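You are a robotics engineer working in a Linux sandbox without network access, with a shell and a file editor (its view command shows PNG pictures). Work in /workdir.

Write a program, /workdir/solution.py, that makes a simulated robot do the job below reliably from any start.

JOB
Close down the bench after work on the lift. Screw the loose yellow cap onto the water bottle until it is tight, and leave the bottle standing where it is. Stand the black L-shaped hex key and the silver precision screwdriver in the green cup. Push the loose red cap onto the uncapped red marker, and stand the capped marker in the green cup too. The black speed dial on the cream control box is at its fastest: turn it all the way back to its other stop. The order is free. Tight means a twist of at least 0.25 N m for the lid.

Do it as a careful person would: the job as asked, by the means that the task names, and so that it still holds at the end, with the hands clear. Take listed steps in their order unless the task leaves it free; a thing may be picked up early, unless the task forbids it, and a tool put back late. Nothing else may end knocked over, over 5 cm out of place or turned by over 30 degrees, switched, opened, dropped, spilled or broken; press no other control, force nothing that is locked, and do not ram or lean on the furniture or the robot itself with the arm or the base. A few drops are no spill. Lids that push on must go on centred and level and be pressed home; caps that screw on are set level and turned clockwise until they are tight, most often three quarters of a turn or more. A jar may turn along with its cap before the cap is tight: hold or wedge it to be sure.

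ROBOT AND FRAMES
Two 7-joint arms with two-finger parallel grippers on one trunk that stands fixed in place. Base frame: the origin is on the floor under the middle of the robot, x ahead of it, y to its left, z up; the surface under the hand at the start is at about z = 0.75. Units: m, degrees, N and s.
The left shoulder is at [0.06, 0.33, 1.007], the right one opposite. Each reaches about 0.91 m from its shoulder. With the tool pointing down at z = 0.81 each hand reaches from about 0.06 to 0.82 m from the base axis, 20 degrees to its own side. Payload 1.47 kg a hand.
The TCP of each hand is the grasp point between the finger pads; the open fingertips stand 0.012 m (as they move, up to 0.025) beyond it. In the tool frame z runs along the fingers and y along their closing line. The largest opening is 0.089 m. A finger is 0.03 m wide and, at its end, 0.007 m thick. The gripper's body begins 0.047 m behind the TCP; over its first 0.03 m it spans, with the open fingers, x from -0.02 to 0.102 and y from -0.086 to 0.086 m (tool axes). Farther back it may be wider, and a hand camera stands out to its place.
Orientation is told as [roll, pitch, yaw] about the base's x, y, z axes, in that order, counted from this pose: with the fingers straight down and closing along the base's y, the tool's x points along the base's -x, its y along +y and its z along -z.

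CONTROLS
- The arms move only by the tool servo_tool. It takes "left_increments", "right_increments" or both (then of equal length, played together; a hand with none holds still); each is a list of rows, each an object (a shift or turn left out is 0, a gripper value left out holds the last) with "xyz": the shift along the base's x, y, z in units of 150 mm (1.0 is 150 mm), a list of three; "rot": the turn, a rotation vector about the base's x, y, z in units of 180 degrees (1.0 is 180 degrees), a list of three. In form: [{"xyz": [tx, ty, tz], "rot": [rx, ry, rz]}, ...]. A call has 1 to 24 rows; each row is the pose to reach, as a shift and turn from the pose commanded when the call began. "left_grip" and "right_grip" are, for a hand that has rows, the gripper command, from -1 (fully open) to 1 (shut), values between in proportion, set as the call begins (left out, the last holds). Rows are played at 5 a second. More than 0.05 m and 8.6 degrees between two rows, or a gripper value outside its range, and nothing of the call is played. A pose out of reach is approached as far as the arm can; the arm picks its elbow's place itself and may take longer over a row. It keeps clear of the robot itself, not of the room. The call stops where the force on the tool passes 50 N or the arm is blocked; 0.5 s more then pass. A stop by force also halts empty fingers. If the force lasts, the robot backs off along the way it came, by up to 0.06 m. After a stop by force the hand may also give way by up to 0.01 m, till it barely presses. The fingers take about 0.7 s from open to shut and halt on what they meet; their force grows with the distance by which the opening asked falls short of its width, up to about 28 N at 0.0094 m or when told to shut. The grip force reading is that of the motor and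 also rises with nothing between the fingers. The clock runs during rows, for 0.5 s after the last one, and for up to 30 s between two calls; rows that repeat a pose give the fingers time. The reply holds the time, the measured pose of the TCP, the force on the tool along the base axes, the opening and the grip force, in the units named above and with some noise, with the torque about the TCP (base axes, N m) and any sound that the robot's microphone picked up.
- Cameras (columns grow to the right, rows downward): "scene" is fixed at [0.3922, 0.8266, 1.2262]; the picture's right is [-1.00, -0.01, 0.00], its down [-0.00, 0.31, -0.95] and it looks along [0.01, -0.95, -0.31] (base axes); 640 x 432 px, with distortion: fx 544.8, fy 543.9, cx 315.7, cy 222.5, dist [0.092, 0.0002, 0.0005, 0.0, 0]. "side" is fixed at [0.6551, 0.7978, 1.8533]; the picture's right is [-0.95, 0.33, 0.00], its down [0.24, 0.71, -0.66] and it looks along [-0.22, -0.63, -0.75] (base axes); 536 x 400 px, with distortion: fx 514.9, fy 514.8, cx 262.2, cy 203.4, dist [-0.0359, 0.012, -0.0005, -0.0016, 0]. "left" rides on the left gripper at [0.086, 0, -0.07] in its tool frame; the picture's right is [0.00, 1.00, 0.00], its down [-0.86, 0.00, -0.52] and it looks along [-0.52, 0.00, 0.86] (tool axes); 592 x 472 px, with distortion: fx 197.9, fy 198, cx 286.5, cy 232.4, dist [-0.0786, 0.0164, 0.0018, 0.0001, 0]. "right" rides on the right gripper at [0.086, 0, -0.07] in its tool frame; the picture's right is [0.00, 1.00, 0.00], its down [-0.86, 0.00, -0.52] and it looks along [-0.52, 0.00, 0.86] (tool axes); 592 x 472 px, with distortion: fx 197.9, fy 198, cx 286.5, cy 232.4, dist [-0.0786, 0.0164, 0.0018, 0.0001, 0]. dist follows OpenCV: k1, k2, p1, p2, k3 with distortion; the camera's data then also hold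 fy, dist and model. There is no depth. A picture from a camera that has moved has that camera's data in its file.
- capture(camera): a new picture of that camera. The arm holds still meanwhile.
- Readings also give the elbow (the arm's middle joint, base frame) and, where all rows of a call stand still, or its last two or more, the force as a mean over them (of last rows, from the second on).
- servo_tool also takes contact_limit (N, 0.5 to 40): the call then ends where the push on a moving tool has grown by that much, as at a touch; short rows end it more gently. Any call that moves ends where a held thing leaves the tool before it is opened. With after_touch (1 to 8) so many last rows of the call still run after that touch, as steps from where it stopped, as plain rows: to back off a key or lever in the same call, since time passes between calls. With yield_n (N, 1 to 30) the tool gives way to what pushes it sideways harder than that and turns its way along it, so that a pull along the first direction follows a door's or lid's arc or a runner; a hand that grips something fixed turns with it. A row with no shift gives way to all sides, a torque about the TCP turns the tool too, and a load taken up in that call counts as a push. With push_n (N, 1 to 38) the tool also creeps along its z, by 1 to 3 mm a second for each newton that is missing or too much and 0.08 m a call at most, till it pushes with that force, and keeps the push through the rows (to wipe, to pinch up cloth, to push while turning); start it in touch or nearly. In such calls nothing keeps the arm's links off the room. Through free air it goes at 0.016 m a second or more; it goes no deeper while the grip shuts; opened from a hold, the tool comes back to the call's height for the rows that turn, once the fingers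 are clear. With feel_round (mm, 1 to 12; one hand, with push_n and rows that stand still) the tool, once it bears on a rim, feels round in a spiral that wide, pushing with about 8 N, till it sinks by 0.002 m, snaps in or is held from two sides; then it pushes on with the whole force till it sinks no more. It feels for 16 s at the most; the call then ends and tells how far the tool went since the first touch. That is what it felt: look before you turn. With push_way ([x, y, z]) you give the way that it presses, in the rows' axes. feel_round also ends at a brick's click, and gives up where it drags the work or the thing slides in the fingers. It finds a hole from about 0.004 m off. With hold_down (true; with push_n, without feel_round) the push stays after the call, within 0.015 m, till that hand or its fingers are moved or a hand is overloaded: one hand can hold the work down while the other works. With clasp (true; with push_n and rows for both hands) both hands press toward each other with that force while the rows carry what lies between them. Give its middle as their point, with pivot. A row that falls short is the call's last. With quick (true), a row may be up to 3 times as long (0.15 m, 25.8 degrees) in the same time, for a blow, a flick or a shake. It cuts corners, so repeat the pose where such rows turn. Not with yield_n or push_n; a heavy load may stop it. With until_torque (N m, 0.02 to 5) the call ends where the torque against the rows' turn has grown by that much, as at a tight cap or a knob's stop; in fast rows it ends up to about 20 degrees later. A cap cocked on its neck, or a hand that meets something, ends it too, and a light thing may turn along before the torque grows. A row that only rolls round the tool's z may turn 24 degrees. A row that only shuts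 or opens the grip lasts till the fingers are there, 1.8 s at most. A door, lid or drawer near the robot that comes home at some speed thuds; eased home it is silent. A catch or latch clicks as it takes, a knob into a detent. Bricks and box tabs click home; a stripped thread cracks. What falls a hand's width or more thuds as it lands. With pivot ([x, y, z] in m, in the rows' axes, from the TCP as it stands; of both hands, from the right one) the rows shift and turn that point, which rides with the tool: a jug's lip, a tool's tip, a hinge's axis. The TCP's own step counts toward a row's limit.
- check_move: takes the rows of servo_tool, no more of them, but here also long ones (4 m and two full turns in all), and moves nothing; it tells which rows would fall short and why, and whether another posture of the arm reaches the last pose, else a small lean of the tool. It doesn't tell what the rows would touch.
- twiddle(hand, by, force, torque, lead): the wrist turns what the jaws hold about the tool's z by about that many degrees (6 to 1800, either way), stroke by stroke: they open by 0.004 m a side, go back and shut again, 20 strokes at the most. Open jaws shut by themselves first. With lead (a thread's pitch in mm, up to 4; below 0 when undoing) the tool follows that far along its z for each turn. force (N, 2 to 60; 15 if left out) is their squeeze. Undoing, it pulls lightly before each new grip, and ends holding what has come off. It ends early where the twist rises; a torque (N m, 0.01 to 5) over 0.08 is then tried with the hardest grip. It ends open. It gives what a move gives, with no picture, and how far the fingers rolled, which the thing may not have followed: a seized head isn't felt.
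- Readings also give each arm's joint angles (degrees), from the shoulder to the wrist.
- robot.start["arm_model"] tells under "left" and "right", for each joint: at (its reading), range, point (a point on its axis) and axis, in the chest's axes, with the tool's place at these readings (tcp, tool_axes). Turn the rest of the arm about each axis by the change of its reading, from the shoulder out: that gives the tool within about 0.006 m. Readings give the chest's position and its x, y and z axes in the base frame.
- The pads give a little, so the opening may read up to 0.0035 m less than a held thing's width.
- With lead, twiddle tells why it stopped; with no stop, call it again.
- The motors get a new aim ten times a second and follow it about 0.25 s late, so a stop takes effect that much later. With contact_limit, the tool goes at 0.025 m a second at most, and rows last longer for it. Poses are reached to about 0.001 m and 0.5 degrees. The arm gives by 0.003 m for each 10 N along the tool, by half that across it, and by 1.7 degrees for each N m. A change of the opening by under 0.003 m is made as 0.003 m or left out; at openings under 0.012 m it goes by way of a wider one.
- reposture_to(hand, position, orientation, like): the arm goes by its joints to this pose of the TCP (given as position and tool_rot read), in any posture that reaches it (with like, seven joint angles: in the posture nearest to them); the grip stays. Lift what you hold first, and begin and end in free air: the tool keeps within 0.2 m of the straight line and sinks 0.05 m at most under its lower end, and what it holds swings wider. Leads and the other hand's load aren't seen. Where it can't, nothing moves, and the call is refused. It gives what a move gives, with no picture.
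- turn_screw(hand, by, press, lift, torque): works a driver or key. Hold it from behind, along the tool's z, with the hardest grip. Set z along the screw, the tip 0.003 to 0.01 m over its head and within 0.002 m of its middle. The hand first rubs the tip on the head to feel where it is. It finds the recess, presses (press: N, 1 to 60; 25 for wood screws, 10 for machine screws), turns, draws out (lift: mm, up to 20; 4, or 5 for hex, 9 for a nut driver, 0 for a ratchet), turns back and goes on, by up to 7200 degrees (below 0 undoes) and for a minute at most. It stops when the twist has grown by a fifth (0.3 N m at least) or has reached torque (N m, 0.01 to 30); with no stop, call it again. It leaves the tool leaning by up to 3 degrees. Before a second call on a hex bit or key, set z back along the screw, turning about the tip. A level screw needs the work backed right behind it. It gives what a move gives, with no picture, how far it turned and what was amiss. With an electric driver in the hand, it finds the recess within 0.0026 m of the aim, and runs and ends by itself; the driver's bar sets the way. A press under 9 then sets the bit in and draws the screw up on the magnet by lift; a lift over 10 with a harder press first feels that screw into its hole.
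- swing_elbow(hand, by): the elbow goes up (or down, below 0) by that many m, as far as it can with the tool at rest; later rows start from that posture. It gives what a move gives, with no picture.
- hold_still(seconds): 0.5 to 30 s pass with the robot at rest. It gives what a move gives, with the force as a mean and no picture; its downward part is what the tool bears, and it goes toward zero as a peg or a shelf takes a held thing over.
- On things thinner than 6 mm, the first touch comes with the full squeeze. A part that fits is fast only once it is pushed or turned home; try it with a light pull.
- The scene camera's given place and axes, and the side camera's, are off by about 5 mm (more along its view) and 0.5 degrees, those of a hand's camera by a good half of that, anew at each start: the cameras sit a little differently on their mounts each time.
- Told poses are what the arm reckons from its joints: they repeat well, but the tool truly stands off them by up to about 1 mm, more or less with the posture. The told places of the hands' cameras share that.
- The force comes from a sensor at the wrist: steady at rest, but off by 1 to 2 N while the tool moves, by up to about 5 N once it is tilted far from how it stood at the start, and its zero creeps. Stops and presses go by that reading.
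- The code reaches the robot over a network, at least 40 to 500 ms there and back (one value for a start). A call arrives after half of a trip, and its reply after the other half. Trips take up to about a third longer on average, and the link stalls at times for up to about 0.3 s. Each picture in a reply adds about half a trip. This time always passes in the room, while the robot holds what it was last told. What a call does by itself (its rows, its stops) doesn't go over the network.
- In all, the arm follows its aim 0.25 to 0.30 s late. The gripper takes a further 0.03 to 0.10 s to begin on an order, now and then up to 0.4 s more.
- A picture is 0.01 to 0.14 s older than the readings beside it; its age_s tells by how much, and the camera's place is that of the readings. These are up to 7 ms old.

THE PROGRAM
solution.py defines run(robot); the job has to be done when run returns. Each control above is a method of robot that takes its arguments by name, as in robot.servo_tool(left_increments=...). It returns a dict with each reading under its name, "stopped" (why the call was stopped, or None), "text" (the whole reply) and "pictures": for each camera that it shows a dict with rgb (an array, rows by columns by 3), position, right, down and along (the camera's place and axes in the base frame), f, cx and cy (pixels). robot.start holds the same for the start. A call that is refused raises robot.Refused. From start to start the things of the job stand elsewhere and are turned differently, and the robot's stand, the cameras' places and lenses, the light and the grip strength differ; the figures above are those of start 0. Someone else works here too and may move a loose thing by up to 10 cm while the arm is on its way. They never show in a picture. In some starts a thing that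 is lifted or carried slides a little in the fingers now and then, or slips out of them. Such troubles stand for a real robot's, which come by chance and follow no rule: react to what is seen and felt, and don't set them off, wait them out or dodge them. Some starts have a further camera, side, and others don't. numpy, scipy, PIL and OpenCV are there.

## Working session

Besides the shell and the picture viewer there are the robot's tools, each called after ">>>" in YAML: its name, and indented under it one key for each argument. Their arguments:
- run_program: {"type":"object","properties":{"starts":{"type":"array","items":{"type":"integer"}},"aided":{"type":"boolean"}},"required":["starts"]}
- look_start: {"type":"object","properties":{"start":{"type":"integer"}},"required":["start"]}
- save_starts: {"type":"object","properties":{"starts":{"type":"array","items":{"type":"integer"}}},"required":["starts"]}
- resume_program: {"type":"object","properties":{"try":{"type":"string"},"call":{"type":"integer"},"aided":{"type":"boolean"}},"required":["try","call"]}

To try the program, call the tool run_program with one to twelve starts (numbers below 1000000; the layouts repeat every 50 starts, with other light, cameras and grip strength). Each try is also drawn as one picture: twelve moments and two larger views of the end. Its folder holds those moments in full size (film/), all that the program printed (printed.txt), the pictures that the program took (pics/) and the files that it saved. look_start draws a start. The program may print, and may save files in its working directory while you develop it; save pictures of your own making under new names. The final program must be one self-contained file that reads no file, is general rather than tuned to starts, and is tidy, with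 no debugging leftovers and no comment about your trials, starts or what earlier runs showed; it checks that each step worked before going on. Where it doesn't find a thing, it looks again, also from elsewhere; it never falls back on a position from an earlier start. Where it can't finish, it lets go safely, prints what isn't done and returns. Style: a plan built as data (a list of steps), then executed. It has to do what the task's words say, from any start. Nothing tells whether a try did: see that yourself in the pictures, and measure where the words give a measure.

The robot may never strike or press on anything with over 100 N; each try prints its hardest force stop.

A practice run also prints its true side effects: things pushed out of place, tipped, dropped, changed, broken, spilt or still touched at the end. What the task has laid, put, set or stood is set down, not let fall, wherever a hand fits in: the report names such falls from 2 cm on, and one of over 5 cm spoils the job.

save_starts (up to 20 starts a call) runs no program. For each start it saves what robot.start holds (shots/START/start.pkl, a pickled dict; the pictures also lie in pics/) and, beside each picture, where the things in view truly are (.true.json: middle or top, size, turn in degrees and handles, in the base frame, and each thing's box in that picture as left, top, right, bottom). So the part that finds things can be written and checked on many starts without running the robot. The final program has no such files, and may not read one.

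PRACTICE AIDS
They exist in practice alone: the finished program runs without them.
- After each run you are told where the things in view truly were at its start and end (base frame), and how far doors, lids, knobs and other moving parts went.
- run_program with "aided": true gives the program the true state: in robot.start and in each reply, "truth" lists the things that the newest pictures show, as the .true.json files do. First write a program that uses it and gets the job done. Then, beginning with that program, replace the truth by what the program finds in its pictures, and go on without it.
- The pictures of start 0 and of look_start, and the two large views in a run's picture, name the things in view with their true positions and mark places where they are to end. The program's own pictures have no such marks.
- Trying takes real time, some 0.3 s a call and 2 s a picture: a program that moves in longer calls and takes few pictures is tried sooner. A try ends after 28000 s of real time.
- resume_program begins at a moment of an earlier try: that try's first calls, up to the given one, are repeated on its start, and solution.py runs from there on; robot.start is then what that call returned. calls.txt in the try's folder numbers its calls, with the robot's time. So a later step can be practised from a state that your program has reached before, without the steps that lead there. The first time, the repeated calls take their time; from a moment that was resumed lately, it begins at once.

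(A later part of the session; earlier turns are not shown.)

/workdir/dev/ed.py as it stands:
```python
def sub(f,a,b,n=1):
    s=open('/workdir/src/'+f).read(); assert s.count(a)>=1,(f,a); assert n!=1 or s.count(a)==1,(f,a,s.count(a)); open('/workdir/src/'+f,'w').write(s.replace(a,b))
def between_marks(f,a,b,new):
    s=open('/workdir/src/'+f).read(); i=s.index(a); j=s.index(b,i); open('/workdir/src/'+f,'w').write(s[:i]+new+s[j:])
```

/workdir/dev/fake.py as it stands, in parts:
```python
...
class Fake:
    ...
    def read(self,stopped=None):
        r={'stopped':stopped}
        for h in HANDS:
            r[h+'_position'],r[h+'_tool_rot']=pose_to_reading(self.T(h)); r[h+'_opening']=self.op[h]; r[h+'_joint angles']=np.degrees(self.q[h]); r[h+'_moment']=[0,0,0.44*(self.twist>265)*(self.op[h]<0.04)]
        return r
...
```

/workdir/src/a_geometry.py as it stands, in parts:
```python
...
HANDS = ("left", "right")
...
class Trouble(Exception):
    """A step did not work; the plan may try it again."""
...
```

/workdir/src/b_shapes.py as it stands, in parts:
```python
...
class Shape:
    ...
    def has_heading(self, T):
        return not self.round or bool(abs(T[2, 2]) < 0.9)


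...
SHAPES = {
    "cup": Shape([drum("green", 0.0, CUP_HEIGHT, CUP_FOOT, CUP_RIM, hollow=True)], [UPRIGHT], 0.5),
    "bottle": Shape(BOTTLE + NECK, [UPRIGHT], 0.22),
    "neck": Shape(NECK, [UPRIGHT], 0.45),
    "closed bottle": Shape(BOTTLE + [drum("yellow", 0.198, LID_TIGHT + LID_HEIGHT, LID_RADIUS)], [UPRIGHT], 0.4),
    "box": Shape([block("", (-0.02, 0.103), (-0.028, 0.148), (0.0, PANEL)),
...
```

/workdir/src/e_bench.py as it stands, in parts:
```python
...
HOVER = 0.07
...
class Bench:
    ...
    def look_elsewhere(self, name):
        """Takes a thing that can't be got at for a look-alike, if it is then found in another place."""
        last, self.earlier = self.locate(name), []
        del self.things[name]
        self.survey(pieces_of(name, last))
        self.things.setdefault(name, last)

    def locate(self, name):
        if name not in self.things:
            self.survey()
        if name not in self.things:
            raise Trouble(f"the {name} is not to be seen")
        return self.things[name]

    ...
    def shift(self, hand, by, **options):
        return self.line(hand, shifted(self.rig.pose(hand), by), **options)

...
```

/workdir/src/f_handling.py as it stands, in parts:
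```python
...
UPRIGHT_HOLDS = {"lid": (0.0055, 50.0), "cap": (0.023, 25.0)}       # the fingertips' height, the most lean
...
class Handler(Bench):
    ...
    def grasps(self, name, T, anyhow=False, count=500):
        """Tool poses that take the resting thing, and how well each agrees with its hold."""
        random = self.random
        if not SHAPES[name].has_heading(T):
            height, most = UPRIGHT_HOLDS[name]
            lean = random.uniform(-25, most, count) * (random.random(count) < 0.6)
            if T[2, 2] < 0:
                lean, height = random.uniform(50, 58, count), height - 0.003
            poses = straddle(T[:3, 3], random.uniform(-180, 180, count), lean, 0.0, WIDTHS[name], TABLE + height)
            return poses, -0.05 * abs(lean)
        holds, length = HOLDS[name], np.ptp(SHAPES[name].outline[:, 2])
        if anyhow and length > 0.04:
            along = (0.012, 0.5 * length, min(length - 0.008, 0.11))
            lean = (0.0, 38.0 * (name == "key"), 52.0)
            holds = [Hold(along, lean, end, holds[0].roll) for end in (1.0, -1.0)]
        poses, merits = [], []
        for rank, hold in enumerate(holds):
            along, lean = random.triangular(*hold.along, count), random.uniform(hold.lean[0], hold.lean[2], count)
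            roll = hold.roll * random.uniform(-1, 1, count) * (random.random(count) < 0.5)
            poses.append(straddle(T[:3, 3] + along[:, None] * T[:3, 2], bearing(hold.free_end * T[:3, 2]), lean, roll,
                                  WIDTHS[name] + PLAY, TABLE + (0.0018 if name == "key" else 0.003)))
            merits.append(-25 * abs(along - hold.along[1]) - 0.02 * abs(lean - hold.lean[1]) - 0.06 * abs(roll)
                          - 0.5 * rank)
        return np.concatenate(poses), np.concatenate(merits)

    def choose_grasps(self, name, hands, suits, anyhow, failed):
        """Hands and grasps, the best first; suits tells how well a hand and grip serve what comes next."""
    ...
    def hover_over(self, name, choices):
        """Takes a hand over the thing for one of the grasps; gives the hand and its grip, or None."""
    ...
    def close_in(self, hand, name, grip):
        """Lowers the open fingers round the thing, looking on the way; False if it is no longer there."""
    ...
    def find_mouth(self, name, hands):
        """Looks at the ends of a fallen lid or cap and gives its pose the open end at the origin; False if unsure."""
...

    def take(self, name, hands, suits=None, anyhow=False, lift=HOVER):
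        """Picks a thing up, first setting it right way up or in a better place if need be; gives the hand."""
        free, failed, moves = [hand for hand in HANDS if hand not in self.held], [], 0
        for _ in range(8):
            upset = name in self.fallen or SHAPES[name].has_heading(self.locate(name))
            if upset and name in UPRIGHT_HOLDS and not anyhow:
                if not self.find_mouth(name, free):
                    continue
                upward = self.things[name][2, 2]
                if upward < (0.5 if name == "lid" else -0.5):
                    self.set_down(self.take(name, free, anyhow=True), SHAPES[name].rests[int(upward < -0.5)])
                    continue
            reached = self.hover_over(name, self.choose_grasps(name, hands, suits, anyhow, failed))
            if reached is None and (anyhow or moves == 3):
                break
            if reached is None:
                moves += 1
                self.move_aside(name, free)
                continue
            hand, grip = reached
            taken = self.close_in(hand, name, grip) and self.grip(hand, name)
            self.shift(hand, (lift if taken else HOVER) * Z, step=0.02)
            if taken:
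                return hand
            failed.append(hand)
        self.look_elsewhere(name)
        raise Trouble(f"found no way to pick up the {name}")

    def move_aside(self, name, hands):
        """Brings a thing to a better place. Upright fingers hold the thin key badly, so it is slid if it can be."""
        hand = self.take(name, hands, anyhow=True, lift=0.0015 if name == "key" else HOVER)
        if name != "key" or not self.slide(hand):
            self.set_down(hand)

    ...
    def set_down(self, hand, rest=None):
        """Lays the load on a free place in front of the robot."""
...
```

```bash
cd /workdir && cat src/d_motion.py src/b_shapes.py
```

```text
# ---------------------------------------------------------------- the robot's controls

def rows_of(shifts, spins):
    return [{"xyz": (shift / 0.15).tolist(), "rot": (spin / np.pi).tolist()} for shift, spin in zip(shifts, spins)]


class Rig:
    """The robot's controls and readings, in terms of poses."""

    def __init__(self, robot):
        self.robot, self.state, self.heard = robot, dict(robot.start), ""
        self.arms = {hand: Arm(robot.start, hand) for hand in HANDS}

    def call(self, name, **arguments):
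        try:
            reply = getattr(self.robot, name)(**arguments)
        except self.robot.Refused as refusal:
            raise Trouble(f"{name} was refused: {refusal}") from None
        self.state.update(reply)
        self.heard += str(reply.get("heard", ""))
        return reply

    def pose(self, hand):
        return reading_to_pose(self.state[hand + "_position"], self.state[hand + "_tool_rot"])

    def joints(self, hand):
        return np.radians(self.state[hand + "_joint angles"])

    def opening(self, hand):
        return self.state[hand + "_opening"]

    def force(self, hand):
        return np.array(self.state[hand + "_ft_force"])

    def moment(self, hand):
        return np.array(self.state[hand + "_moment"])

    def picture(self, hand):
        return self.call("capture", camera=hand)["pictures"][hand]

    def play(self, hand, path, opening=None, **options):
        """Plays the poses as rows, and tells why if it was stopped on the way."""
        if opening is not None:
            options[hand + "_grip"] = float(np.clip(1 - 2 * opening / FULL_OPEN, -1, 1))
        base = self.pose(hand)
        for first in range(0, len(path), 24):
            poses = path[first:first + 24]
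            options[hand + "_increments"] = rows_of(*difference(base, poses))
            reply = self.call("servo_tool", **options)
            stopped = reply["stopped"] or next((note for note in reply if "leant on something" in note), "")
            if stopped:
                return stopped
            base = poses[-1]
        return ""

    def gets_through(self, hand, path):
        """Whether the robot itself finds that the arm can follow the path."""
        shifts, spins = difference(self.pose(hand), path)
        for k in range(1, len(path)):
            spins[k] += 2 * np.pi * unit(spins[k]) * np.round((spins[k - 1] - spins[k]) @ unit(spins[k]) / (2 * np.pi))
        picks = np.linspace(len(path) - 1, 0, min(len(path), 24)).astype(int)[::-1]
        reply = self.call("check_move", **{hand + "_increments": rows_of(shifts[picks], spins[picks])})
        return hand + " hand would fall short" not in reply

    def reposture(self, hand, T, posture):
        """Swings the arm into the posture; False if the robot finds no way there."""
        position, orientation = pose_to_reading(T)
        try:
            return not self.call("reposture_to", hand=hand, position=position, orientation=orientation,
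                                 like=np.degrees(posture).tolist())["stopped"]
        except Trouble:
            return False

    def spheres(self, hand):
        """Spheres that fill the arm and its hand."""
        return np.concatenate([moved_spheres(self.pose(hand), gripper_spheres(self.opening(hand))),
                               self.arms[hand].link_spheres(self.joints(hand)[None])[0]])


# ---------------------------------------------------------------- keeping clear

ALOFT = 1.15            # from this height of the TCP on, an arm may swing freely over all that is on the bench


def skin(spheres, count=120):
    """Points all over the spheres; one without a radius is a point."""
    height = np.linspace(-1, 1, count)[:, None]
    ball = heading(137.508 * np.arange(count)) * np.sqrt(1 - height ** 2) + height * Z
    thick = spheres[spheres[:, 3] > 0]
    skins = thick[:, None, :3] + thick[:, None, 3:] * ball
    return np.concatenate([spheres[spheres[:, 3] == 0, :3], skins.reshape(-1, 3)])


def least_gap(first, second):
    """The least gap between two sets of spheres, for each pair of stacked sets."""
    distance = np.linalg.norm(first[..., :, None, :3] - second[..., None, :, :3], axis=-1)
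    return (distance - first[..., :, None, 3] - second[..., None, :, 3]).min((-1, -2))


class Space:
    """What one arm has to keep clear of, with its fingers at some opening and maybe a load between them."""

    def __init__(self, arm, obstacles, opening, load=None):
        self.arm, self.tree = arm, cKDTree(obstacles, balanced_tree=False)
        self.hand = gripper_spheres(opening)
        self.body = self.hand[self.hand[:, 3] > 0.01]
        self.all = self.hand if load is None else np.concatenate([self.hand, load])

    def gaps(self, spheres):
        distance = self.tree.query(spheres[..., :3], distance_upper_bound=0.12)[0]
        return np.minimum(distance - spheres[..., 3], 0.04).min(-1)

    def hand_gaps(self, poses):
        """The gap round the hand and its load; fingers and load may reach down to the bench."""
        body = moved_spheres(poses, self.body)
        over_bench = body[..., 2] - body[..., 3] - TABLE
        from_base = np.linalg.norm(body[..., :2] - self.arm.shoulder[:2], axis=-1) - body[..., 3] - 0.09
        return np.minimum(self.gaps(moved_spheres(poses, self.all)), np.minimum(over_bench, from_base).min(-1))

    def link_gaps(self, postures):
        links = self.arm.link_spheres(postures)
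        return np.minimum(self.gaps(links), (links[..., 2] - links[..., 3]).min(-1) - TABLE)

    def lowest(self, poses):
        spheres = moved_spheres(poses, self.all)
        return (spheres[..., 2] - spheres[..., 3]).min(-1)

    def merits(self, poses, need=0.004):
        """How roomy and comfortable each pose is for the arm; minus infinity where it can't be used."""
        merits, gaps = np.full(len(poses), -np.inf), self.hand_gaps(poses)
        free = np.flatnonzero(gaps > need)
        if len(free):
            postures, comfort = self.arm.solve(poses[free])
            usable = (comfort > 0) & (self.link_gaps(postures) > 0.015)
            merits[free[usable]] = (120 * np.minimum(gaps[free], 0.014) + 3 * np.minimum(comfort, 0.35))[usable]
        return merits

    def is_free(self, path, need):
        fine = [between(A, B, 0.012, 4.0) for A, B in zip(path, path[1:])]
        return self.hand_gaps(np.concatenate([path, *fine])).min() >= need

    def passage(self, posture, *paths):
        """The arm's postures along the paths, or None if it would not get through or its links would touch."""
        postures = self.arm.follow(posture, np.concatenate(paths))
        need = min(0.01, self.link_gaps(posture[None])[0] - 0.003)
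        return postures if postures is not None and self.link_gaps(postures).min() > need else None

    def joint_path(self, start, end):
        """Rows that take the arm evenly by its joints from one posture to another."""
        poses = self.arm.forward(np.linspace(start, end, 300))[0]
        shift, spin = difference(poses[:-1], poses[1:])
        length = np.cumsum(np.maximum(np.linalg.norm(shift, axis=1) / 0.04, np.linalg.norm(spin, axis=1) / 0.125))
        marks = np.linspace(0, length[-1], 2 + int(length[-1]))[1:]
        return poses[1 + np.minimum(np.searchsorted(length, marks), len(length) - 1)]

    def route(self, start, posture, goal, onward, most_drift):
        """Rows up, across and down to the goal, from where the arm can go onward; None if there are none.

        The servo lets the elbow drift round on the way; it may end that far (radians) from its top.
        """
        def raised(T, level, pull):
            rise = max(0.0, level - self.lowest(T))
            return shifted(T, rise * Z + min(pull, rise) * unit((self.arm.shoulder - T[:3, 3]) * (1, 1, 0)))

        ends = self.hand_gaps(np.array([start, goal]))
        needs, floor = np.minimum(ends - 0.002, 0.004), min(self.lowest(start), self.lowest(goal)) - 0.01
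        across = 0.02 if len(self.all) == len(self.hand) else 0.03
        for level, pull in [(0.0, 0.0), *itertools.product((0.82, 0.9, 1.0, 1.06, 1.14), (0.0, 0.1))]:
            up, over = raised(start, level, pull), raised(goal, level, pull)
            rise, fall = between(start, up), between(over, goal)
            if not (self.is_free(np.array([start, up]), needs[0]) and self.is_free(np.array([over, goal]), needs[1])):
                continue
            risen, (wanted, comfort) = self.arm.follow(posture, rise), self.arm.solve(over[None])
            if risen is None or comfort[0] < -0.1:
                continue
            short = np.linalg.norm(difference(up, over)[0]) < 0.04
            need = min(across, self.hand_gaps(np.array([up, over])).min() - 0.002) if short else across
            for middle in (between(up, over), self.joint_path(risen[-1], wanted[0])):
                if self.lowest(middle).min() < floor or not self.is_free(np.array([up, *middle]), max(need, 0.002)):
                    continue
                path = np.array([*rise, up, *middle, over, *fall, goal])
                postures = self.passage(posture, path, onward)
                arrived = None if postures is None else postures[len(path) - 1]
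                if arrived is not None and self.arm.comfort(arrived) > -0.03 and abs(arrived[2]) < most_drift:
                    return path
        return None

    def way_aloft(self, T, posture):
        """Rows from T to where the arm may swing freely, and its posture there; None if there are none."""
        need, inward = min(self.hand_gaps(T) - 0.002, 0.004), (self.arm.shoulder - T[:3, 3]) * (1, 1, 0)
        height = ALOFT + max(0.0, np.linalg.norm(self.all[len(self.hand):, :3], axis=1).max(initial=0.0) - 0.11)
        upright = Rotation.align_vectors([-Z], [T[:3, 2]])[0].as_rotvec()
        for first, pull, part in itertools.product((0.08, 0.2, 0.02), (0.0, 0.5, 1.0), (0.0, 0.5, 1.0)):
            low = shifted(T, first * Z)
            place = low[:3, 3] + pull * (inward - 0.4 * unit(inward)) + max(0.0, height - low[2, 3]) * Z
            high = pose(place, Rotation.from_rotvec(part * upright).as_matrix() @ T[:3, :3])
            path = np.array([T, *between(T, low), *between(low, high)])
            if self.is_free(path, need) and self.is_free(between(low, high)[-2:], 0.035):
                postures = self.passage(posture, path)
                if postures is not None:
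                    return path, postures[-1]
        return None

    def detour(self, start, posture, goal, onward):
        """Rows aloft, a posture to swing into there, and rows from it down to the goal; None if there are none."""
        wanted, comfort = self.arm.solve(goal[None])
        if comfort[0] > -0.03 and self.passage(wanted[0], goal[None], onward) is not None:
            down = self.way_aloft(goal, wanted[0])
            up = down and self.way_aloft(start, posture)
            if up:
                return up[0], down[1], down[0][::-1]
        return None


def best_first(merits, count):
    order = np.argsort(-merits)[:count]
    return order[np.isfinite(merits[order])]


def straddle(point, camera_side, lean, roll, opening, gap):
    """Tool poses with the fingers astride a level bar through the point, their lowest corner at the height gap.

    The bar runs toward camera_side; the fingers lean along it and roll round it.
    """
    camera_side, lean, roll = np.broadcast_arrays(camera_side, lean, roll)
    upright = turn(Z, camera_side) @ turn(X, roll)
    T = upright @ tool((0, 0, 0), 0.0, lean)
    anchor = np.stack([-0.015 * np.clip(lean / 15, -1, 1), 0 * lean, 0 * lean + fingertip(opening)], -1)
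    T = shifted(T, point - (T[..., :3, :3] @ anchor[..., None])[..., 0])
    lowest = apply(T, finger_corners(opening))[..., 2].min(-1)
    return shifted(T, upright[..., :3, 2] * ((gap - lowest) / upright[..., 2, 2])[..., None])


# ---------------------------------------------------------------- what the things look like

@dataclass
class Part:
    """A convex piece of a thing: its colour cue, the points of its outline and spheres that fill it."""
    cue: str
    outline: np.ndarray
    spheres: np.ndarray


def drum(cue, low, high, radius, top_radius=None, place=np.eye(4), hollow=False):
    top_radius = radius if top_radius is None else top_radius
    circle = heading(np.arange(0.0, 360.0, 15.0 if radius < 0.02 else 7.5))
    rings = np.linspace((low, radius), (high, top_radius), 2 + int((high - low) / 0.005))
    wall = circle * rings[:, None, 1:] + Z * rings[:, None, :1]
    if hollow:
        spheres = np.pad(wall.reshape(-1, 3), ((0, 0), (0, 1)))
    elif radius < 0.01:
        inset = np.minimum(rings[:, 1] * 0.8, (high - low) / 2)
        spheres = np.pad(np.stack([np.clip(rings[:, 0], low + inset, high - inset), rings[:, 1]], 1), ((0, 0), (2, 0)))
    else:
        spheres = np.pad(np.concatenate([wall[:, ::2] * (k, k, 1) for k in (0.3, 0.65, 1.0)], 1).reshape(-1, 3),
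                         ((0, 0), (0, 1)))
    return Part(cue, apply(place, wall[[0, -1]].reshape(-1, 3)), moved_spheres(place, spheres))


def block(cue, xs, ys, zs):
    lattice = [np.linspace(a, b, 2 + int((b - a) / 0.007)) for a, b in (xs, ys, zs)]
    return Part(cue, np.array(list(itertools.product(xs, ys, zs))), np.array(list(itertools.product(*lattice, [0.0]))))


@dataclass
class Shape:
    """A thing in its own frame, z along its axis.

    Parts without a cue are solid but are not compared; where a clear or glossy part is, the picture tells nothing.
    """
    parts: list
    rests: list                 # the poses in which it can rest on the bench at the origin
    least_match: float = 0.5
    least_first_match: float = 0.0      # where it was not known to be
    round: bool = True
    telltale: object = None     # the pieces of it without which it is something else

    def __post_init__(self):
        self.outline = np.concatenate([part.outline for part in self.parts])
        self.spheres = np.concatenate([part.spheres for part in self.parts])
        self.middle = (self.outline.min(0) + self.outline.max(0)) / 2
        self.cues = sorted({part.cue for part in self.parts} - {"", "clear"})

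    def has_heading(self, T):
        return not self.round or bool(abs(T[2, 2]) < 0.9)


def lying(radius, side=Y):
    return frame((0, 0, TABLE + radius), X, side)


UPRIGHT = pose((0, 0, TABLE))
CUP_HEIGHT, CUP_FLOOR, CUP_FOOT, CUP_RIM = 0.1, 0.003, 0.027, 0.0365
BOTTLE_RADIUS, BOTTLE_HEIGHT = 0.032, 0.213
LID_RADIUS, LID_HEIGHT, LID_LOOSE, LID_TIGHT = 0.016, 0.013, 0.2065, 0.2035
PEN_RADIUS, NECK_RADIUS, BARREL_END, NECK_END, MARKER_LENGTH, CAP_LENGTH = 0.009, 0.006, 0.089, 0.108, 0.118, 0.046
CAP_END = BARREL_END + CAP_LENGTH
KEY_LENGTH, KEY_ARM, KEY_RADIUS = 0.0925, 0.0335, 0.0028
DRIVER_LENGTH, DRIVER_RADIUS = 0.166, 0.0083
PANEL, KEY_TOP, DIAL_TOP, DIAL_WIDTH, DIAL_SWING = 0.045, 0.0535, 0.065, 0.007, 35.0

BARREL = [drum("red", 0.0, 0.009, PEN_RADIUS), drum("pale", 0.009, 0.059, PEN_RADIUS),
          drum("red", 0.059, 0.064, PEN_RADIUS), drum("pale", 0.064, BARREL_END, PEN_RADIUS)]
NIB = [drum("red", BARREL_END, NECK_END, NECK_RADIUS), drum("red", NECK_END, MARKER_LENGTH, 0.0018)]
BOTTLE = [drum("", 0.0, 0.135, BOTTLE_RADIUS), drum("", 0.135, 0.196, BOTTLE_RADIUS, 0.013),
          drum("label", 0.02, 0.145, BOTTLE_RADIUS - 0.002)]
NECK = [drum("yellow", 0.1976, 0.2018, 0.0152), drum("clear", 0.2018, BOTTLE_HEIGHT, 0.0135)]
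DRIVER = [drum("steel", 0.0, 0.005, 0.0045, 0.008), drum("steel", 0.005, 0.0555, DRIVER_RADIUS),
          drum("steel", 0.0555, 0.0645, 0.0077), drum("steel", 0.0645, 0.1215, 0.0075, 0.0062),
          drum("steel", 0.1215, 0.1385, 0.0055, 0.0022), drum("steel", 0.1385, DRIVER_LENGTH, 0.0011)]
STOP_BUTTON = pose((0.0598, 0, 0))

SHAPES = {
    "cup": Shape([drum("green", 0.0, CUP_HEIGHT, CUP_FOOT, CUP_RIM, hollow=True)], [UPRIGHT], 0.5),
    "bottle": Shape(BOTTLE + NECK, [UPRIGHT], 0.22),
    "neck": Shape(NECK, [UPRIGHT], 0.45),
    "closed bottle": Shape(BOTTLE + [drum("yellow", 0.198, LID_TIGHT + LID_HEIGHT, LID_RADIUS)], [UPRIGHT], 0.4),
    "box": Shape([block("", (-0.02, 0.103), (-0.028, 0.148), (0.0, PANEL)),
                  block("", (-0.001, 0.027), (0.113, 0.128), (PANEL, 0.056)),
                  block("", (0.023, 0.041), (0.033, 0.051), (PANEL, KEY_TOP)),
                  block("yellow", (-0.0063, 0.0117), (0.033, 0.051), (PANEL, KEY_TOP)),
                  block("blue", (-0.0063, 0.0117), (0.0666, 0.0846), (PANEL, KEY_TOP)),
                  block("green", (0.023, 0.041), (0.0666, 0.0846), (PANEL, KEY_TOP)),
                  drum("yellow", PANEL - 0.0005, PANEL, 0.0225, place=STOP_BUTTON),
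                  drum("red", PANEL, 0.065, 0.0075, place=STOP_BUTTON),
                  drum("red", 0.065, 0.075, 0.0175, 0.016, place=STOP_BUTTON),
                  drum("", 0.075, 0.082, 0.016, 0.01, place=STOP_BUTTON)], [UPRIGHT], 0.35, round=False),
    "lid": Shape([drum("yellow", 0.0, 0.0105, 0.0157), drum("yellow", 0.0105, LID_HEIGHT, 0.0157, 0.0138)],
                 [UPRIGHT, lying(LID_RADIUS)], least_first_match=0.72),
    "cap": Shape([drum("red", 0.0, CAP_LENGTH, PEN_RADIUS)], [UPRIGHT, lying(PEN_RADIUS)]),
    "marker": Shape(BARREL + NIB, [lying(PEN_RADIUS)], 0.42),
    "capped marker": Shape(BARREL + [drum("red", BARREL_END, CAP_END, PEN_RADIUS),
                                     drum("clear", CAP_END - 0.0005, CAP_END, PEN_RADIUS)], [lying(PEN_RADIUS)], 0.42),
    "key": Shape([drum("steel", 0.003, KEY_LENGTH, KEY_RADIUS),
                  drum("steel", 0.003, KEY_ARM, KEY_RADIUS, place=turn(Y, 90.0))],
                 [lying(KEY_RADIUS), lying(KEY_RADIUS, -Y)], 0.55, round=False,
                 telltale=Shape([drum("clear", -0.005, KEY_LENGTH, 0.007),
                                 drum("steel", 0.007, KEY_ARM, KEY_RADIUS, place=turn(Y, 90.0))], [])),
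    "screwdriver": Shape(DRIVER, [lying(0.0085)], 0.54,
                         telltale=Shape([drum("pale", 0.002, 0.0555, 0.0075), drum("pale", 0.0645, 0.1215, 0.007, 0.006),
                                         drum("pale", 0.1215, 0.1385, 0.0055, 0.0022)], [])),
}
```

```bash
cd /workdir && cat dev/ed.py build.sh dev/S dev/L; sed -n 1,200p dev/fake.py; ls src dev; dev/S 030_start23 030_start24 030_start28 030_start9 030_start13 030_start15 030_start19 2>&1 | cut -c1-200 | head -80
```

```text
def sub(f,a,b,n=1):
    s=open('/workdir/src/'+f).read(); assert s.count(a)>=1,(f,a); assert n!=1 or s.count(a)==1,(f,a,s.count(a)); open('/workdir/src/'+f,'w').write(s.replace(a,b))
def between_marks(f,a,b,new):
    s=open('/workdir/src/'+f).read(); i=s.index(a); j=s.index(b,i); open('/workdir/src/'+f,'w').write(s[:i]+new+s[j:])
#!/bin/bash
# build.sh [dev]
cd /workdir; cat src/[a-z]_*.py > solution.py; [ "$1" = dev ] && cat dev/debug.py >> solution.py; python -c "import ast;ast.parse(open('solution.py').read())"
#!/bin/bash
# dev/S run... : only the noteworthy lines
for r in "$@"; do echo "== $r"; grep -h "TROUBLE\|LEANT\|CRASH\|turned \|sits False\|set_down\|lift_lid\|REFUSED\|None (true\|thud\|END\|lid on neck\|NO ROUTE\|dial \|left the\|slide" runs/$r/log.txt | sed 's/\.0\([],]\)/\1/g; s/, /,/g; s/   */ /g' | cut -c1-${W:-110}; done
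#!/bin/bash
# dev/L rundir [from-pattern] [n]
grep -v "clutter\|  found\|\. check\|repost . None" runs/$1/log.txt | sed 's/stopped in row \([0-9]*\) ([a-z]* hand): /ST\1 /; s/None  \[\]$//; s/\.0\([],]\)/\1/g; s/, /,/g; s/'"'"'//g; s/contact_limit/cl/; s/   */  /g' | cut -c1-${W:-150} | awk -v p="${2:-.}" '$0~p{f=1} f' | head -${3:-70}
"""Kinematic stand-in for the robot, with true poses in place of pictures: tests the planning only."""
import sys,pickle,json,glob,time,traceback
exec(''.join(open(f).read() for f in sorted(glob.glob('src/[a-z]_*.py'))))
S0=pickle.load(open('shots/0/start.pkl','rb'))
def truth_of(i):
    th={}
    for f in glob.glob(f'shots/{i}/pics/*.true.json'):
        for t in json.load(open(f))['things']: th[t['name']]=t
    return th
def lay(n,c,y,rest=0):
    c=np.array([c[0],c[1],0.]); R=SHAPES[n].rests[rest]
    if n=='key':
        T=shifted(turn(Z,y+180)@R,c+0.045*heading(y)-0.0155*heading(y+90))
        return T if rest or T[:3,0]@heading(y+90)>0 else lay(n,c,y,1)
    if n=='marker': return shifted(turn(Z,y+90)@R,c-0.059*heading(y+90))
    if n=='screwdriver': return shifted(turn(Z,y)@R,c-0.0865*heading(y))
    if n=='box': return shifted(turn(Z,6.)@R,c+(0,0.0027,0))
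    return shifted(R,c)
def layout(i):
    rng=np.random.default_rng(i)
    if i<30:
        th=truth_of(i); off=np.array(th['marker cap']['centre'][:2])-(0.37,0.261)
    else: off=np.array([rng.choice([-.05,0,.05]),rng.choice([0,-.05,-.1])])
    W={n:lay(n,np.array(p)+off,-90) for n,p in dict(marker=(.449,.1),cap=(.37,.261),lid=(.65,-.1),box=(.742,.097)).items()}
    clutter=np.concatenate([block('',(x+off[0]-.024,x+off[0]+.024),(y+off[1]-.024,y+off[1]+.024),(TABLE+.015,TABLE+h)).spheres[:,:3] for x,y,h in((.65,.3,.075),(.73,.315,.09),(.81,.3,.11))])
    if i<30:
        for n,t in dict(cup='plastic cup',bottle='water bottle',key='hex key',screwdriver='precision screwdriver').items(): W[n]=lay(n,th[t]['centre'],th[t]['yaw'])
    else:
        for n,(x0,x1,y0,y1),g in(('bottle',(.36,.58,-.22,.24),.03),('cup',(.4,.6,-.1,.35),.026),('key',(.34,.58,.02,.52),.025),('screwdriver',(.35,.6,-.38,-.08),.025)):
            while True:
                T=lay(n,rng.uniform((x0,y0),(x1,y1))+off,rng.uniform(-180,180))
                pts=np.concatenate([apply(V,SHAPES[m].spheres[:,:3]) for m,V in W.items()]+[clutter])[:,:2]
                if cKDTree(pts).query(apply(T,SHAPES[n].spheres[:,:3])[:,:2])[0].min()>g+0.008: break
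            W[n]=T
    return W,clutter
class Fake:
    class Refused(Exception): pass
    def __init__(self):
        self.start=dict(S0); self.arms={h:Arm(S0,h) for h in HANDS}; self.q={h:np.radians(S0[h+'_joint angles']) for h in HANDS}
        self.op={h:FULL_OPEN for h in HANDS}; self.n=self.rows=0; self.width=0; self.twist=0; self.start.update(self.read()); self.worst=0
    def T(self,h): return self.arms[h].forward(self.q[h][None])[0][0]
    def read(self,stopped=None):
        r={'stopped':stopped}
        for h in HANDS:
            r[h+'_position'],r[h+'_tool_rot']=pose_to_reading(self.T(h)); r[h+'_opening']=self.op[h]; r[h+'_joint angles']=np.degrees(self.q[h]); r[h+'_moment']=[0,0,0.44*(self.twist>265)*(self.op[h]<0.04)]
        return r
    def capture(self,camera): return {'pictures':S0['pictures']}
    def check_move(self,**k): return {}
    def hold_still(self,seconds): return self.read()
    def reposture_to(self,hand,position,orientation,like): self.q[hand]=np.radians(like); self.jumps=getattr(self,'jumps',0)+1; return self.read()
    def servo_tool(self,**k):
        self.n+=1; h='left' if 'left_increments' in k else 'right'; T0=last=self.T(h); arm=self.arms[h]
        if h+'_grip' in k: self.op[h]=(1-k[h+'_grip'])/2*FULL_OPEN or self.width
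        for row in k[h+'_increments']:
            T=pose(T0[:3,3]+0.15*np.array(row['xyz']),Rotation.from_rotvec(np.pi*np.array(row['rot'])).as_matrix()@T0[:3,:3]); self.rows+=1
            a,b=difference(last,T); assert np.linalg.norm(a)<0.05 and np.degrees(np.linalg.norm(b))<8.6,('row too long',a,b); last=T
            q,e=arm.approach(self.q[h][None],T[None],4); self.q[h]=np.clip(q[0],arm.low,arm.high)
            err=np.linalg.norm(difference(self.T(h),T)[0])+.3*np.linalg.norm(difference(self.T(h),T)[1])
            if err>0.003 and not self.worst: self.worst=1; print('   SHORT',h,np.degrees(q[0]).round(),[f.name for f in traceback.extract_stack()[3:-2]])
            if 'push_n' in k and 'until_torque' in k:
                self.twist+=8
                if self.twist>265: return self.read('torque')
        return self.read()
def stub(robot,W,clutter,log):
    def survey(s,*a):
        if s.top is None:
            s.first_views=None; s.lookout_stances(LOOKOUTS[0]); s.lookout_stances(LOOKOUTS[1]); s.top=np.array([(W['cap'][0,3]-.07,-1),(1.2,-1),(1.2,1),(W['cap'][0,3]-.07,1)]); s.things=dict(W); s.clutter=clutter
    Bench.survey=survey; Bench.stance=lambda s,h,p:None; Bench.look=lambda s,h:1; Bench.refit=lambda s,n,v,*a:s.things[n]; Bench.notice_changes=lambda *a:0
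    Bench.refit_load=lambda *a:1.0; Job.refit_bottle=lambda s,v:s.things['bottle']; Bench.without_others=lambda s,v,*a:v
    Job.without_ring=lambda s,v:v; globals()["patches_of"]=lambda *a:[1]; Job.lid_on_neck=lambda s:s.things.get('lid'); Job.sits_well=lambda s,T:True
    def rd(s,h): s.nd=getattr(s,'nd',0)+1; s.dial=s.dial if s.nd<2 else 35; return True
    Job.read_dial=rd; robot.start['heard']='snap'; Job.push_cap=lambda s,m,c,feel:s.shift(c,-0.036*s.carried(m)[:3,2]) or True
    Job.look_at_cap=lambda s,m,c,afresh:(s.carried(m),s.carried(c)); Job.find_in_cup=lambda s,n,*a:(1.0,s.in_cup[n])
    class V:
        def cover(s,*a): return np.zeros((9,9),np.uint8)
    Bench.look=lambda s,h:V(); globals()['cup_evidence']=lambda *a:np.zeros((3,9,9))
    g=globals(); g['match_of']=lambda *a:1.0; g['refine']=lambda sh,T,*a,**k:T
    def wrap(cls,name,before=None,after=None):
        f=ORIG.setdefault(name,getattr(cls,name))
        def w(s,*a,**k):
            if before: before(s,*a)
            r=f(s,*a,**k)
            if after: after(s,r,*a)
            return r
        setattr(cls,name,w)
    def setw(w): robot.width=w
    wrap(Handler,'close_in',lambda s,h,n,g:setw(WIDTHS[n]),lambda s,r,h,n,g:log.append('%s:%s%d/%.0f'%(n[:4],h[0],np.degrees(np.arccos(min(1,-s.rig.pose(h)[2,2]))),1e3*s.space(h,[n]).hand_gaps(s.rig.pose(h)))))
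    wrap(Job,'hold_bottle',lambda *a:setw(0.062),lambda s,r,h:log.append('hold:%s%d'%(h[0],bearing(s.rig.pose(h)[:3,2]))))
    wrap(Job,'grip_lid',lambda *a:setw(0.032),lambda *a:log.append('+')); wrap(Handler,'set_down',lambda s,h,*a:log.append('RELAY'))
    wrap(Job,'dial_strokes',None,lambda s,r,h:len(r[0]) and log.append('dial:%s%d,%d'%(h[0],np.degrees(np.arccos(-r[0][0,0,2,2])),r[2][0])))
    wrap(Job,"aim_over_cup",None,lambda s,r,h,*a:r is not None and log.append('cup:%s%d/%.0f'%(h[0],np.degrees(np.arccos(-r[2,2])),1e3*s.space(h,loaded=False,opening=s.rig.opening(h)+.01).hand_gaps(r))))
    wrap(Handler,'slide',None,lambda s,r,h:log.append('SLID' if r else 'NOSLIDE')); wrap(Bench,'watch',None,lambda s,r,*a:r is None and log.append('NOWATCH'))
ORIG={}
if __name__=='__main__':
    import io,contextlib
    for i in eval(sys.argv[1]):
        W,clutter=layout(i); robot=Fake(); log=[]; stub(robot,W,clutter,log); t0=time.time(); out=io.StringIO()
        with contextlib.redirect_stdout(out): run(robot)
        print(i,'%.0fs %dc %dr %dj'%(time.time()-t0,robot.n,robot.rows,getattr(robot,'jumps',0)),' '.join(log))
        for l in dict.fromkeys(out.getvalue().splitlines()):
            if not l.startswith('done'): print('    ',l)
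        sys.stdout.flush()
dev:
L
S
base0.py
c_vision_old.py
cal.py
cal2.py
cal3.py
cal4.py
carve.py
carve2.py
carve3.py
carved.pkl
cupcases.pkl
cupe.py
cupn.py
cupv.py
cupx.py
debug.py
e1.py
e2.py
e3.py
ed.py
ev.py
exp_head.py
f1.txt
f2.txt
fake.py
kin.py
loads.py
m.png
m2.png
mont.py
off.py
rect.py
rig0.py
sheet.png
sheet.py
surv.py
t1.py
t2.py
t3.py
t4.py
t5.py
t6.py
t7.py
t8.py
t9.py
tab.py
v1.py
v2.py
v3.py
v4.py

src:
a_geometry.py
b_shapes.py
c_vision.py
d_motion.py
e_bench.py
f_handling.py
g_job.py
== 030_start23
 46 95 sits False [0.2,-0.5,213.6] tilt 0.5
 53 103 lid on neck at [534,-57,963] err [-0,0.2,0.4] tilt 0/0
 65 128 turned True 263 twist 0.41
 75 147 dial True -35.0
 83 160 dial True 34.0
 98 188 slide right
247 477 END wall 528 cpu 62
== 030_start24
 27 64 TROUBLE the lid slipped from the fingers
 61 126 set_down right
108 202 lid on neck at [352,-142,963] err [0.1,0.7,-0.1] tilt 0/0
119 227 turned True 263 twist 0.41
128 243 dial True -35.0
136 256 dial True 32.0
299 591 END wall 619 cpu 69
== 030_start28
 44 103 sits False [-0.3,0.7,212.5] tilt 0.1
 51 109 lid on neck at [614,43,963] err [1,-1.4,-0.3] tilt 2/0
 62 134 turned True 264 twist 0.41
 71 151 dial True -39.0
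 79 165 dial True 33.0
 96 198 slide left
241 508 END wall 530 cpu 62
== 030_start9
 46 96 sits False [0.5,0.5,213.5] tilt 0.3
 53 104 lid on neck at [514,-299,963] err [-0.1,0.1,0.4] tilt 0/0
 64 129 turned True 264 twist 0.42
 74 149 dial True -36.0
 82 162 dial True 34.0
 97 192 slide left
235 466 END wall 516 cpu 68
== 030_start13
 50 105 sits False [-0.2,0.3,214.4] tilt 0.1
 57 122 lid on neck at [418,-111,963] err [0.4,-0,0.2] tilt 0/1
 69 149 turned True 264 twist 0.43
 79 169 dial True -36.0
 87 183 dial True 36.0
101 215 slide left
122 254 . l 24 rows {} -> [512.7,316.9,945.9] op 0.0 F [-1.2,0.3,-0.3] M [0.01,-0.11,-0.08] stopped in row 10 
123 258 TROUBLE the key slipped from the fingers
154 310 slide right
295 614 END wall 626 cpu 75
== 030_start15
 29 71 TROUBLE the lid slipped from the fingers
 53 120 set_down right
 79 171 set_down right
123 256 sits False [-0.2,-0.4,212.9] tilt 0.5
130 266 lid on neck at [381,-117,963] err [0.3,-2.4,-0] tilt 0/0
144 293 turned True 264 twist 0.43
155 318 dial True -33.0
163 332 dial True 31.0
288 604 END wall 619 cpu 69
== 030_start19
 46 108 sits False [0.4,0.5,214.6] tilt 0.1
 53 118 lid on neck at [527,-97,964] err [0.7,0.9,1.1] tilt 0/0
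 64 142 turned True 264 twist 0.42
 74 163 dial True -36.0
 82 179 dial True 35.0
101 226 NO ROUTE right 0
230 535 END wall 591 cpu 59
```

```bash
cd /workdir && python - <<'E'
exec(open('dev/ed.py').read())
sub('f_handling.py','''            if T[2, 2] < 0:
                lean,''','''            if T[2, 2] < 0 and not anyhow:
                lean,''')
sub('f_handling.py','''        if anyhow and length > 0.04:
            along = (0.012, 0.5 * length, min(length - 0.008, 0.11))
            lean = (0.0, 38.0 * (name == "key"), 52.0)
''','''        if anyhow:
            along = (min(0.012, 0.4 * length), 0.5 * length, min(max(length - 0.008, 0.6 * length), 0.11))
            lean = (0.0, 38.0 * (name == "key"), 8.0 if name == "lid" else 52.0)
''')
between_marks('f_handling.py','    def take(self','    def move_aside','''    def take(self, name, hands, suits=None, anyhow=False, lift=HOVER):
        """Picks a thing up, first setting it right way up or in a better place if need be; gives the hand."""
        free, failed, moves = [hand for hand in HANDS if hand not in self.held], [], 0
        for _ in range(10):
            upset = (name in UPRIGHT_HOLDS and not anyhow
                     and (name in self.fallen or SHAPES[name].has_heading(self.locate(name))))
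            if upset and not self.find_mouth(name, free):
                continue
            upward = self.locate(name)[2, 2]
            righting = upset and upward < (0.5 if name == "lid" else -0.5)
            choices = self.choose_grasps(name, *((free, None) if righting else (hands, suits)), anyhow, failed)
            reached = self.hover_over(name, choices)
            if reached is None and (anyhow or moves == 3):
                break
            if reached is None:
                moves += 1
                self.move_aside(name, free)
                continue
            hand, grip = reached
            taken = self.close_in(hand, name, grip) and self.grip(hand, name)
            self.shift(hand, (lift if taken else HOVER) * Z, step=0.02)
            if not taken:
                failed.append(hand)
            elif righting:
                self.set_down(hand, SHAPES[name].rests[int(upward < -0.5)])
            else:
                return hand
        self.look_elsewhere(name)
        raise Trouble(f"found no way to pick up the {name}")

''')
E
./build.sh dev; cat dev/debug.py; sed -n 30,60p runs/030_start21/calls.txt | cut -c1-120; dev/L 030_start21 "TROUBLE" 40
```

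```text
# ================================================================ DEV ONLY
import pickle as _pk, time as _time, functools as _ft, traceback as _tb
_D = dict(n=0, truth={}, job=None, depth=0, t0=_time.time(), ncall=0, pend=[])
_TN = {'cup': 'plastic cup', 'bottle': 'water bottle', 'closed bottle': 'water bottle', 'box': 'speed dial', 'lid': 'lid',
       'marker': 'permanent marker', 'capped marker': 'permanent marker', 'cap': 'marker cap',
       'screwdriver': 'precision screwdriver', 'key': 'hex key'}
_log = open('log.txt', 'w')
def _p(*a):
    j = _D['job']; t = j.rig.state.get('t', 0) if j else 0
    print('%3d %5.0f' % (_D['ncall'], t), ' ' * _D['depth'] + ' '.join(str(x) for x in a), file=_log, flush=True)
def _r(v, k=1000, d=1): return np.round(np.asarray(v, float) * k, d).tolist()
def _centre(name, T):
    if name == 'box': return at(T, (0, -0.0027, 0.054))
    if name == 'capped marker': return at(T, (0, 0, 0.059))
    if name == 'screwdriver': return at(T, (0, 0, 0.0865))
    if name in ('bottle', 'closed bottle'): return at(T, (0, 0, 0.1065))
    return at(T, SHAPES[name].middle)
def _err(name, T):
    t = _D['truth'].get(_TN[name])
    if T is None: return 'None (true %s)' % (t and t['centre'])
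    s = 'at %s' % _r(_centre(name, T), 1000, 0)
    if t:
        s += ' err %s' % _r(_centre(name, T) - t['centre'])
        if name == 'box': s += ' head %.1f dialyaw %s' % (bearing(T[:3, 0]), t.get('now'))
        elif SHAPES[name].has_heading(T) and abs(T[2, 2]) < 0.3:
            s += ' dyaw %.1f' % ((bearing(T[:3, 2]) - t['yaw'] - {'key': 180, 'screwdriver': 0}.get(name, 90) + 180) % 360 - 180)
        else: s += ' tilt %.0f/%s' % (np.degrees(np.arccos(min(1, abs(T[2, 2])))), t.get('tilt'))
    return s
def _flush():
    j = _D['job']
    for n, view in _D['pend']:
        im = cv2.resize(view.rgb.astype(np.uint8)[..., ::-1], None, fx=2, fy=2, interpolation=cv2.INTER_CUBIC)
        for name, T in j.poses().items():
            for piece in pieces_of(name, T):
                if view.depth(piece).min() > 0.01:
                    h = cv2.convexHull(np.round(np.clip(view.project(piece) * 2 + 0.5, -4000, 4000) * 16).astype(np.int32))
                    cv2.polylines(im, [h], True, (255, 0, 255), 1, cv2.LINE_AA, 4)
        cv2.imwrite('o%03d.jpg' % n, im, [cv2.IMWRITE_JPEG_QUALITY, 85])
    _D['pend'] = []
_call = Rig.call
def _call2(self, name, **k):
    if name != 'capture' and _D['job'] and _D['pend']: _flush()
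    before = {h: self.pose(h) for h in HANDS}
    _D['ncall'] += 1
    try: r = _call(self, name, **k)
    except Trouble as e:
        _p('  . REFUSED', e, k.get('hand') and (np.degrees(self.joints(k['hand'])).round().tolist(), np.round(k['like']).tolist(), _r(self.pose(k['hand'])[:3, 3], 1000, 0), _r(k['position'], 1000, 0))); raise
    for t in r.get('truth', []) if name == 'capture' else []: _D['truth'][t['name']] = t
    if name == 'servo_tool':
        h = 'left' if 'left_increments' in k else 'right'
        opts = {a: b for a, b in k.items() if 'increments' not in a}
        for a in r:
            if 'leant' in a: _p('LEANT', a)
        if r['stopped'] or r.get('heard') or 'out of reach' in r['text'] or set(opts) - {'contact_limit', h + '_grip'} or opts.get(h + '_grip') == 1:
            _p('  .', h[0], len(k[h + '_increments']), 'rows', {a: np.round(b, 2).tolist() for a, b in opts.items()}, '->', _r(self.pose(h)[:3, 3]), 'op', _r(self.opening(h)),
               'F', r[h + '_ft_force'], 'M', r[h + '_moment'], str(r['stopped'])[:40], r.get('heard', ''), [str(v)[:110] for a, v in r.items() if 'out of reach' in a])
    if name == 'check_move' and any('fall short' in a for a in r): _p('  . check', r['text'][:130])
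    if name == 'reposture_to': _p('  . repost', k['hand'][0], r['stopped'], np.round(np.degrees(self.joints(k['hand'])) - k['like']).tolist())
    return r
Rig.call = _call2
def _wrap(cls, name, after=None, enter=True):
    f = getattr(cls, name)
    def w(s, *a, **k):
        _D['job'] = s
        if enter: _p(name, *[x for x in a if isinstance(x, (str, float))])
        _D['depth'] += enter
        try: r = f(s, *a, **k)
        except Trouble as e:
            if enter and not hasattr(e, 'told'): e.told = _p('TROUBLE', e)
            raise
        except Exception as e:
            if not hasattr(e, 'told'): e.told = _p('CRASH', _tb.format_exc()[-1200:])
            raise
        finally: _D['depth'] -= enter
        if after: after(s, r, *a)
        return r
    setattr(cls, name, w)
_stance = Bench.stance
def _stance2(s, hand, picture):
    r = _stance(s, hand, picture); n = picture['n'] = _D['ncall'] + (900 if _D['ncall'] == 0 and hand == 'right' else 0)
    d = {k: v for k, v in s.__dict__.items() if k not in ('rig', 'first_pictures', 'first_stances', 'spots', 'earlier')}
    _pk.dump(dict(job=d, state={k: v for k, v in s.rig.state.items() if k not in ('pictures', 'text')}, stance=r, truth=dict(_D['truth'])), open('s%03d.pkl' % n, 'wb'))
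    return r
Bench.stance = _stance2
_wrap(Bench, 'view', lambda s, v, h, p, *a: _D['pend'].append((p['n'], v)), False)
def _after_survey(s, r, *a):
    for n in s.loose: _p('  found', n, _err(n, s.poses().get(n)))
    _p('  clutter', len(s.clutter), 'top', np.round(s.top, 2).tolist()); _pk.dump(s.clutter, open('clutter.pkl', 'wb'))
_wrap(Bench, 'survey', _after_survey)
_wrap(Bench, 'refit', lambda s, r, n, *v: _p('refit', n, _err(n, r)), False)
_wrap(Job, 'refit_bottle', lambda s, r, v: _p('neck', _err('bottle', r)), False)
_wrap(Bench, 'refit_load', lambda s, r, h, *a: _p('load', s.held[h][0], 'match %.2f' % r, _err(s.held[h][0], s.carried(h)), 'grip', _r(s.held[h][1][:3, 3]), _r(s.held[h][1][:3, 2], 1, 2)), False)
_wrap(Bench, 'go', lambda s, r, h, g, *a: r is None and _p('NO ROUTE', h, len(g)), False)
_wrap(Job, 'read_dial', lambda s, r, h: _p('dial', r, s.dial), False)
_wrap(Job, 'find_in_cup', lambda s, r, n, *a: _p('in cup', n, 'sure %.2f' % r[0], _err(n, s.things['cup'] @ r[1])), False)
_wrap(Job, 'cap_gap', lambda s, r, *a: _p('gap %.1f' % (1e3 * r)), False)
_wrap(Job, 'lid_on_neck', lambda s, r: _p('lid on neck', _err('lid', r)), False)
_wrap(Job, 'sits_well', lambda s, r, T: _p('sits', r, _r(T[:3, 3] - s.things['bottle'][:3, 3]), 'tilt %.1f' % np.degrees(np.arccos(min(1, T[2, 2])))), False)
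_wrap(Job, 'turn_lid', lambda s, r, h, a: _p('turned', r, round(s.lid_turn), 'twist %.2f' % (s.rig.moment(h)[2] - a)), False)
_wrap(Job, 'find_mouth', lambda s, r, n, h: _p('mouth', r, n, _r(s.things[n][:3, 2], 1, 2), _D['truth'].get(_TN[n])))
_hol = hollowness
def hollowness(*a):
    r = _hol(*a); _p('hollowness %.2f' % r); return r
_wrap(Job, 'look_at_cap', lambda s, r, *a: _p('cap in marker frame', _r((np.linalg.inv(r[0]) @ r[1])[:3, 3]), _r((np.linalg.inv(r[0]) @ r[1])[:3, 2], 1, 3)), False)
for _n in ('take', 'close_in', 'set_down', 'slide', 'close_bottle', 'hold_bottle', 'seat_lid', 'grip_lid', 'lift_lid', 'turn_dial', 'cap_marker', 'push_cap', 'keep_capped_marker',
           'stand_in_cup', 'aim_over_cup', 'check_in_cup', 'recover', 'let_go', 'withdraw'):
    if hasattr(Job, _n): _wrap(Job, _n)
_run = run
def run(robot):
    try: _run(robot)
    except Exception:
        _p(_tb.format_exc()); print(_tb.format_exc()[-900:])
    _flush(); _p('END wall %.0f cpu %.0f' % (_time.time() - _D['t0'], _time.process_time()))
30 77.6 s servo_tool
31 80.5 s servo_tool
32 80.8 s capture
33 86.2 s servo_tool
34 86.6 s capture
35 91.1 s servo_tool
36 92.3 s servo_tool
37 94.1 s servo_tool
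38 95.4 s check_move
39 98.5 s servo_tool
40 102.4 s hold_still
41 103.7 s servo_tool
42 104.0 s capture
43 104.5 s capture
44 106.3 s servo_tool
45 108.2 s servo_tool
46 110.4 s check_move
47 116.1 s servo_tool
48 120.0 s servo_tool
49 120.3 s capture
50 120.8 s check_move
51 126.9 s servo_tool
52 127.3 s capture
53 129.0 s check_move
54 132.2 s servo_tool
55 133.2 s check_move
56 139.0 s servo_tool
57 142.2 s servo_tool
58 142.6 s capture
59 143.7 s check_move
60 149.5 s servo_tool
 40  102  TROUBLE the lid slipped from the fingers
 40  102 recover
 43  104  lid on neck None (true [0.511,-0.212,0.766])
 45  108 close_bottle
 45  108  survey
 52  127  take lid
 52  127  find_mouth lid
 58  142  refit lid at [506,-212,756] err [-5.4,0,-9.5] tilt 0/90
 58  142  hollowness -0.23
 58  142  mouth True lid [0,0,1] {name: lid,centre: [0.511,-0.212,0.766],size: [0.032,0.032,0.013],yaw: -79,tilt: 90,foot_top_z: [0.745,0.787]}
 64  163  close_in left lid
 65  163  refit lid at [504,-209,756] err [-6.5,2.7,-9.5] tilt 0/90
 66  166  find_mouth lid
 72  179  refit lid at [511,-211,766] err [0,0.6,-0] dyaw -2.6
 72  179  hollowness -0.11
 72  179  mouth False lid [0.99,0.15,0] {name: lid,centre: [0.511,-0.212,0.766],size: [0.032,0.032,0.013],yaw: -79,tilt: 90,foot_top_z: [0.745,0.787]}
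 72  179  find_mouth lid
 77  193  refit lid at [511,-210,766] err [-0.1,1.7,-0] dyaw -1.3
 77  193  hollowness 0.33
 81  202  refit lid at [512,-210,766] err [1,1.5,-0] dyaw -1.7
 81  202  hollowness -0.00
 81  202  mouth True lid [0.99,0.16,0] {name: lid,centre: [0.511,-0.212,0.766],size: [0.032,0.032,0.013],yaw: -79,tilt: 90,foot_top_z: [0.745,0.787]}
 81  202  take lid
 81  202  survey
117  269  TROUBLE found no way to pick up the lid
117  269 recover
117  269 close_bottle
117  269  take lid
117  269  find_mouth lid
123  286  refit lid at [511,-210,766] err [0.4,1.5,-0] dyaw 0.2
123  286  hollowness 0.38
127  296  refit lid at [512,-211,766] err [1.2,1.5,-0] dyaw -2.9
127  296  hollowness 0.04
127  296  mouth True lid [0.99,0.14,0] {name: lid,centre: [0.511,-0.212,0.766],size: [0.032,0.032,0.013],yaw: -79,tilt: 90,foot_top_z: [0.745,0.787]}
127  296  take lid
127  296  survey
166  370  TROUBLE found no way to pick up the lid
166  370 recover
166  370 close_bottle
166  370  take lid
```

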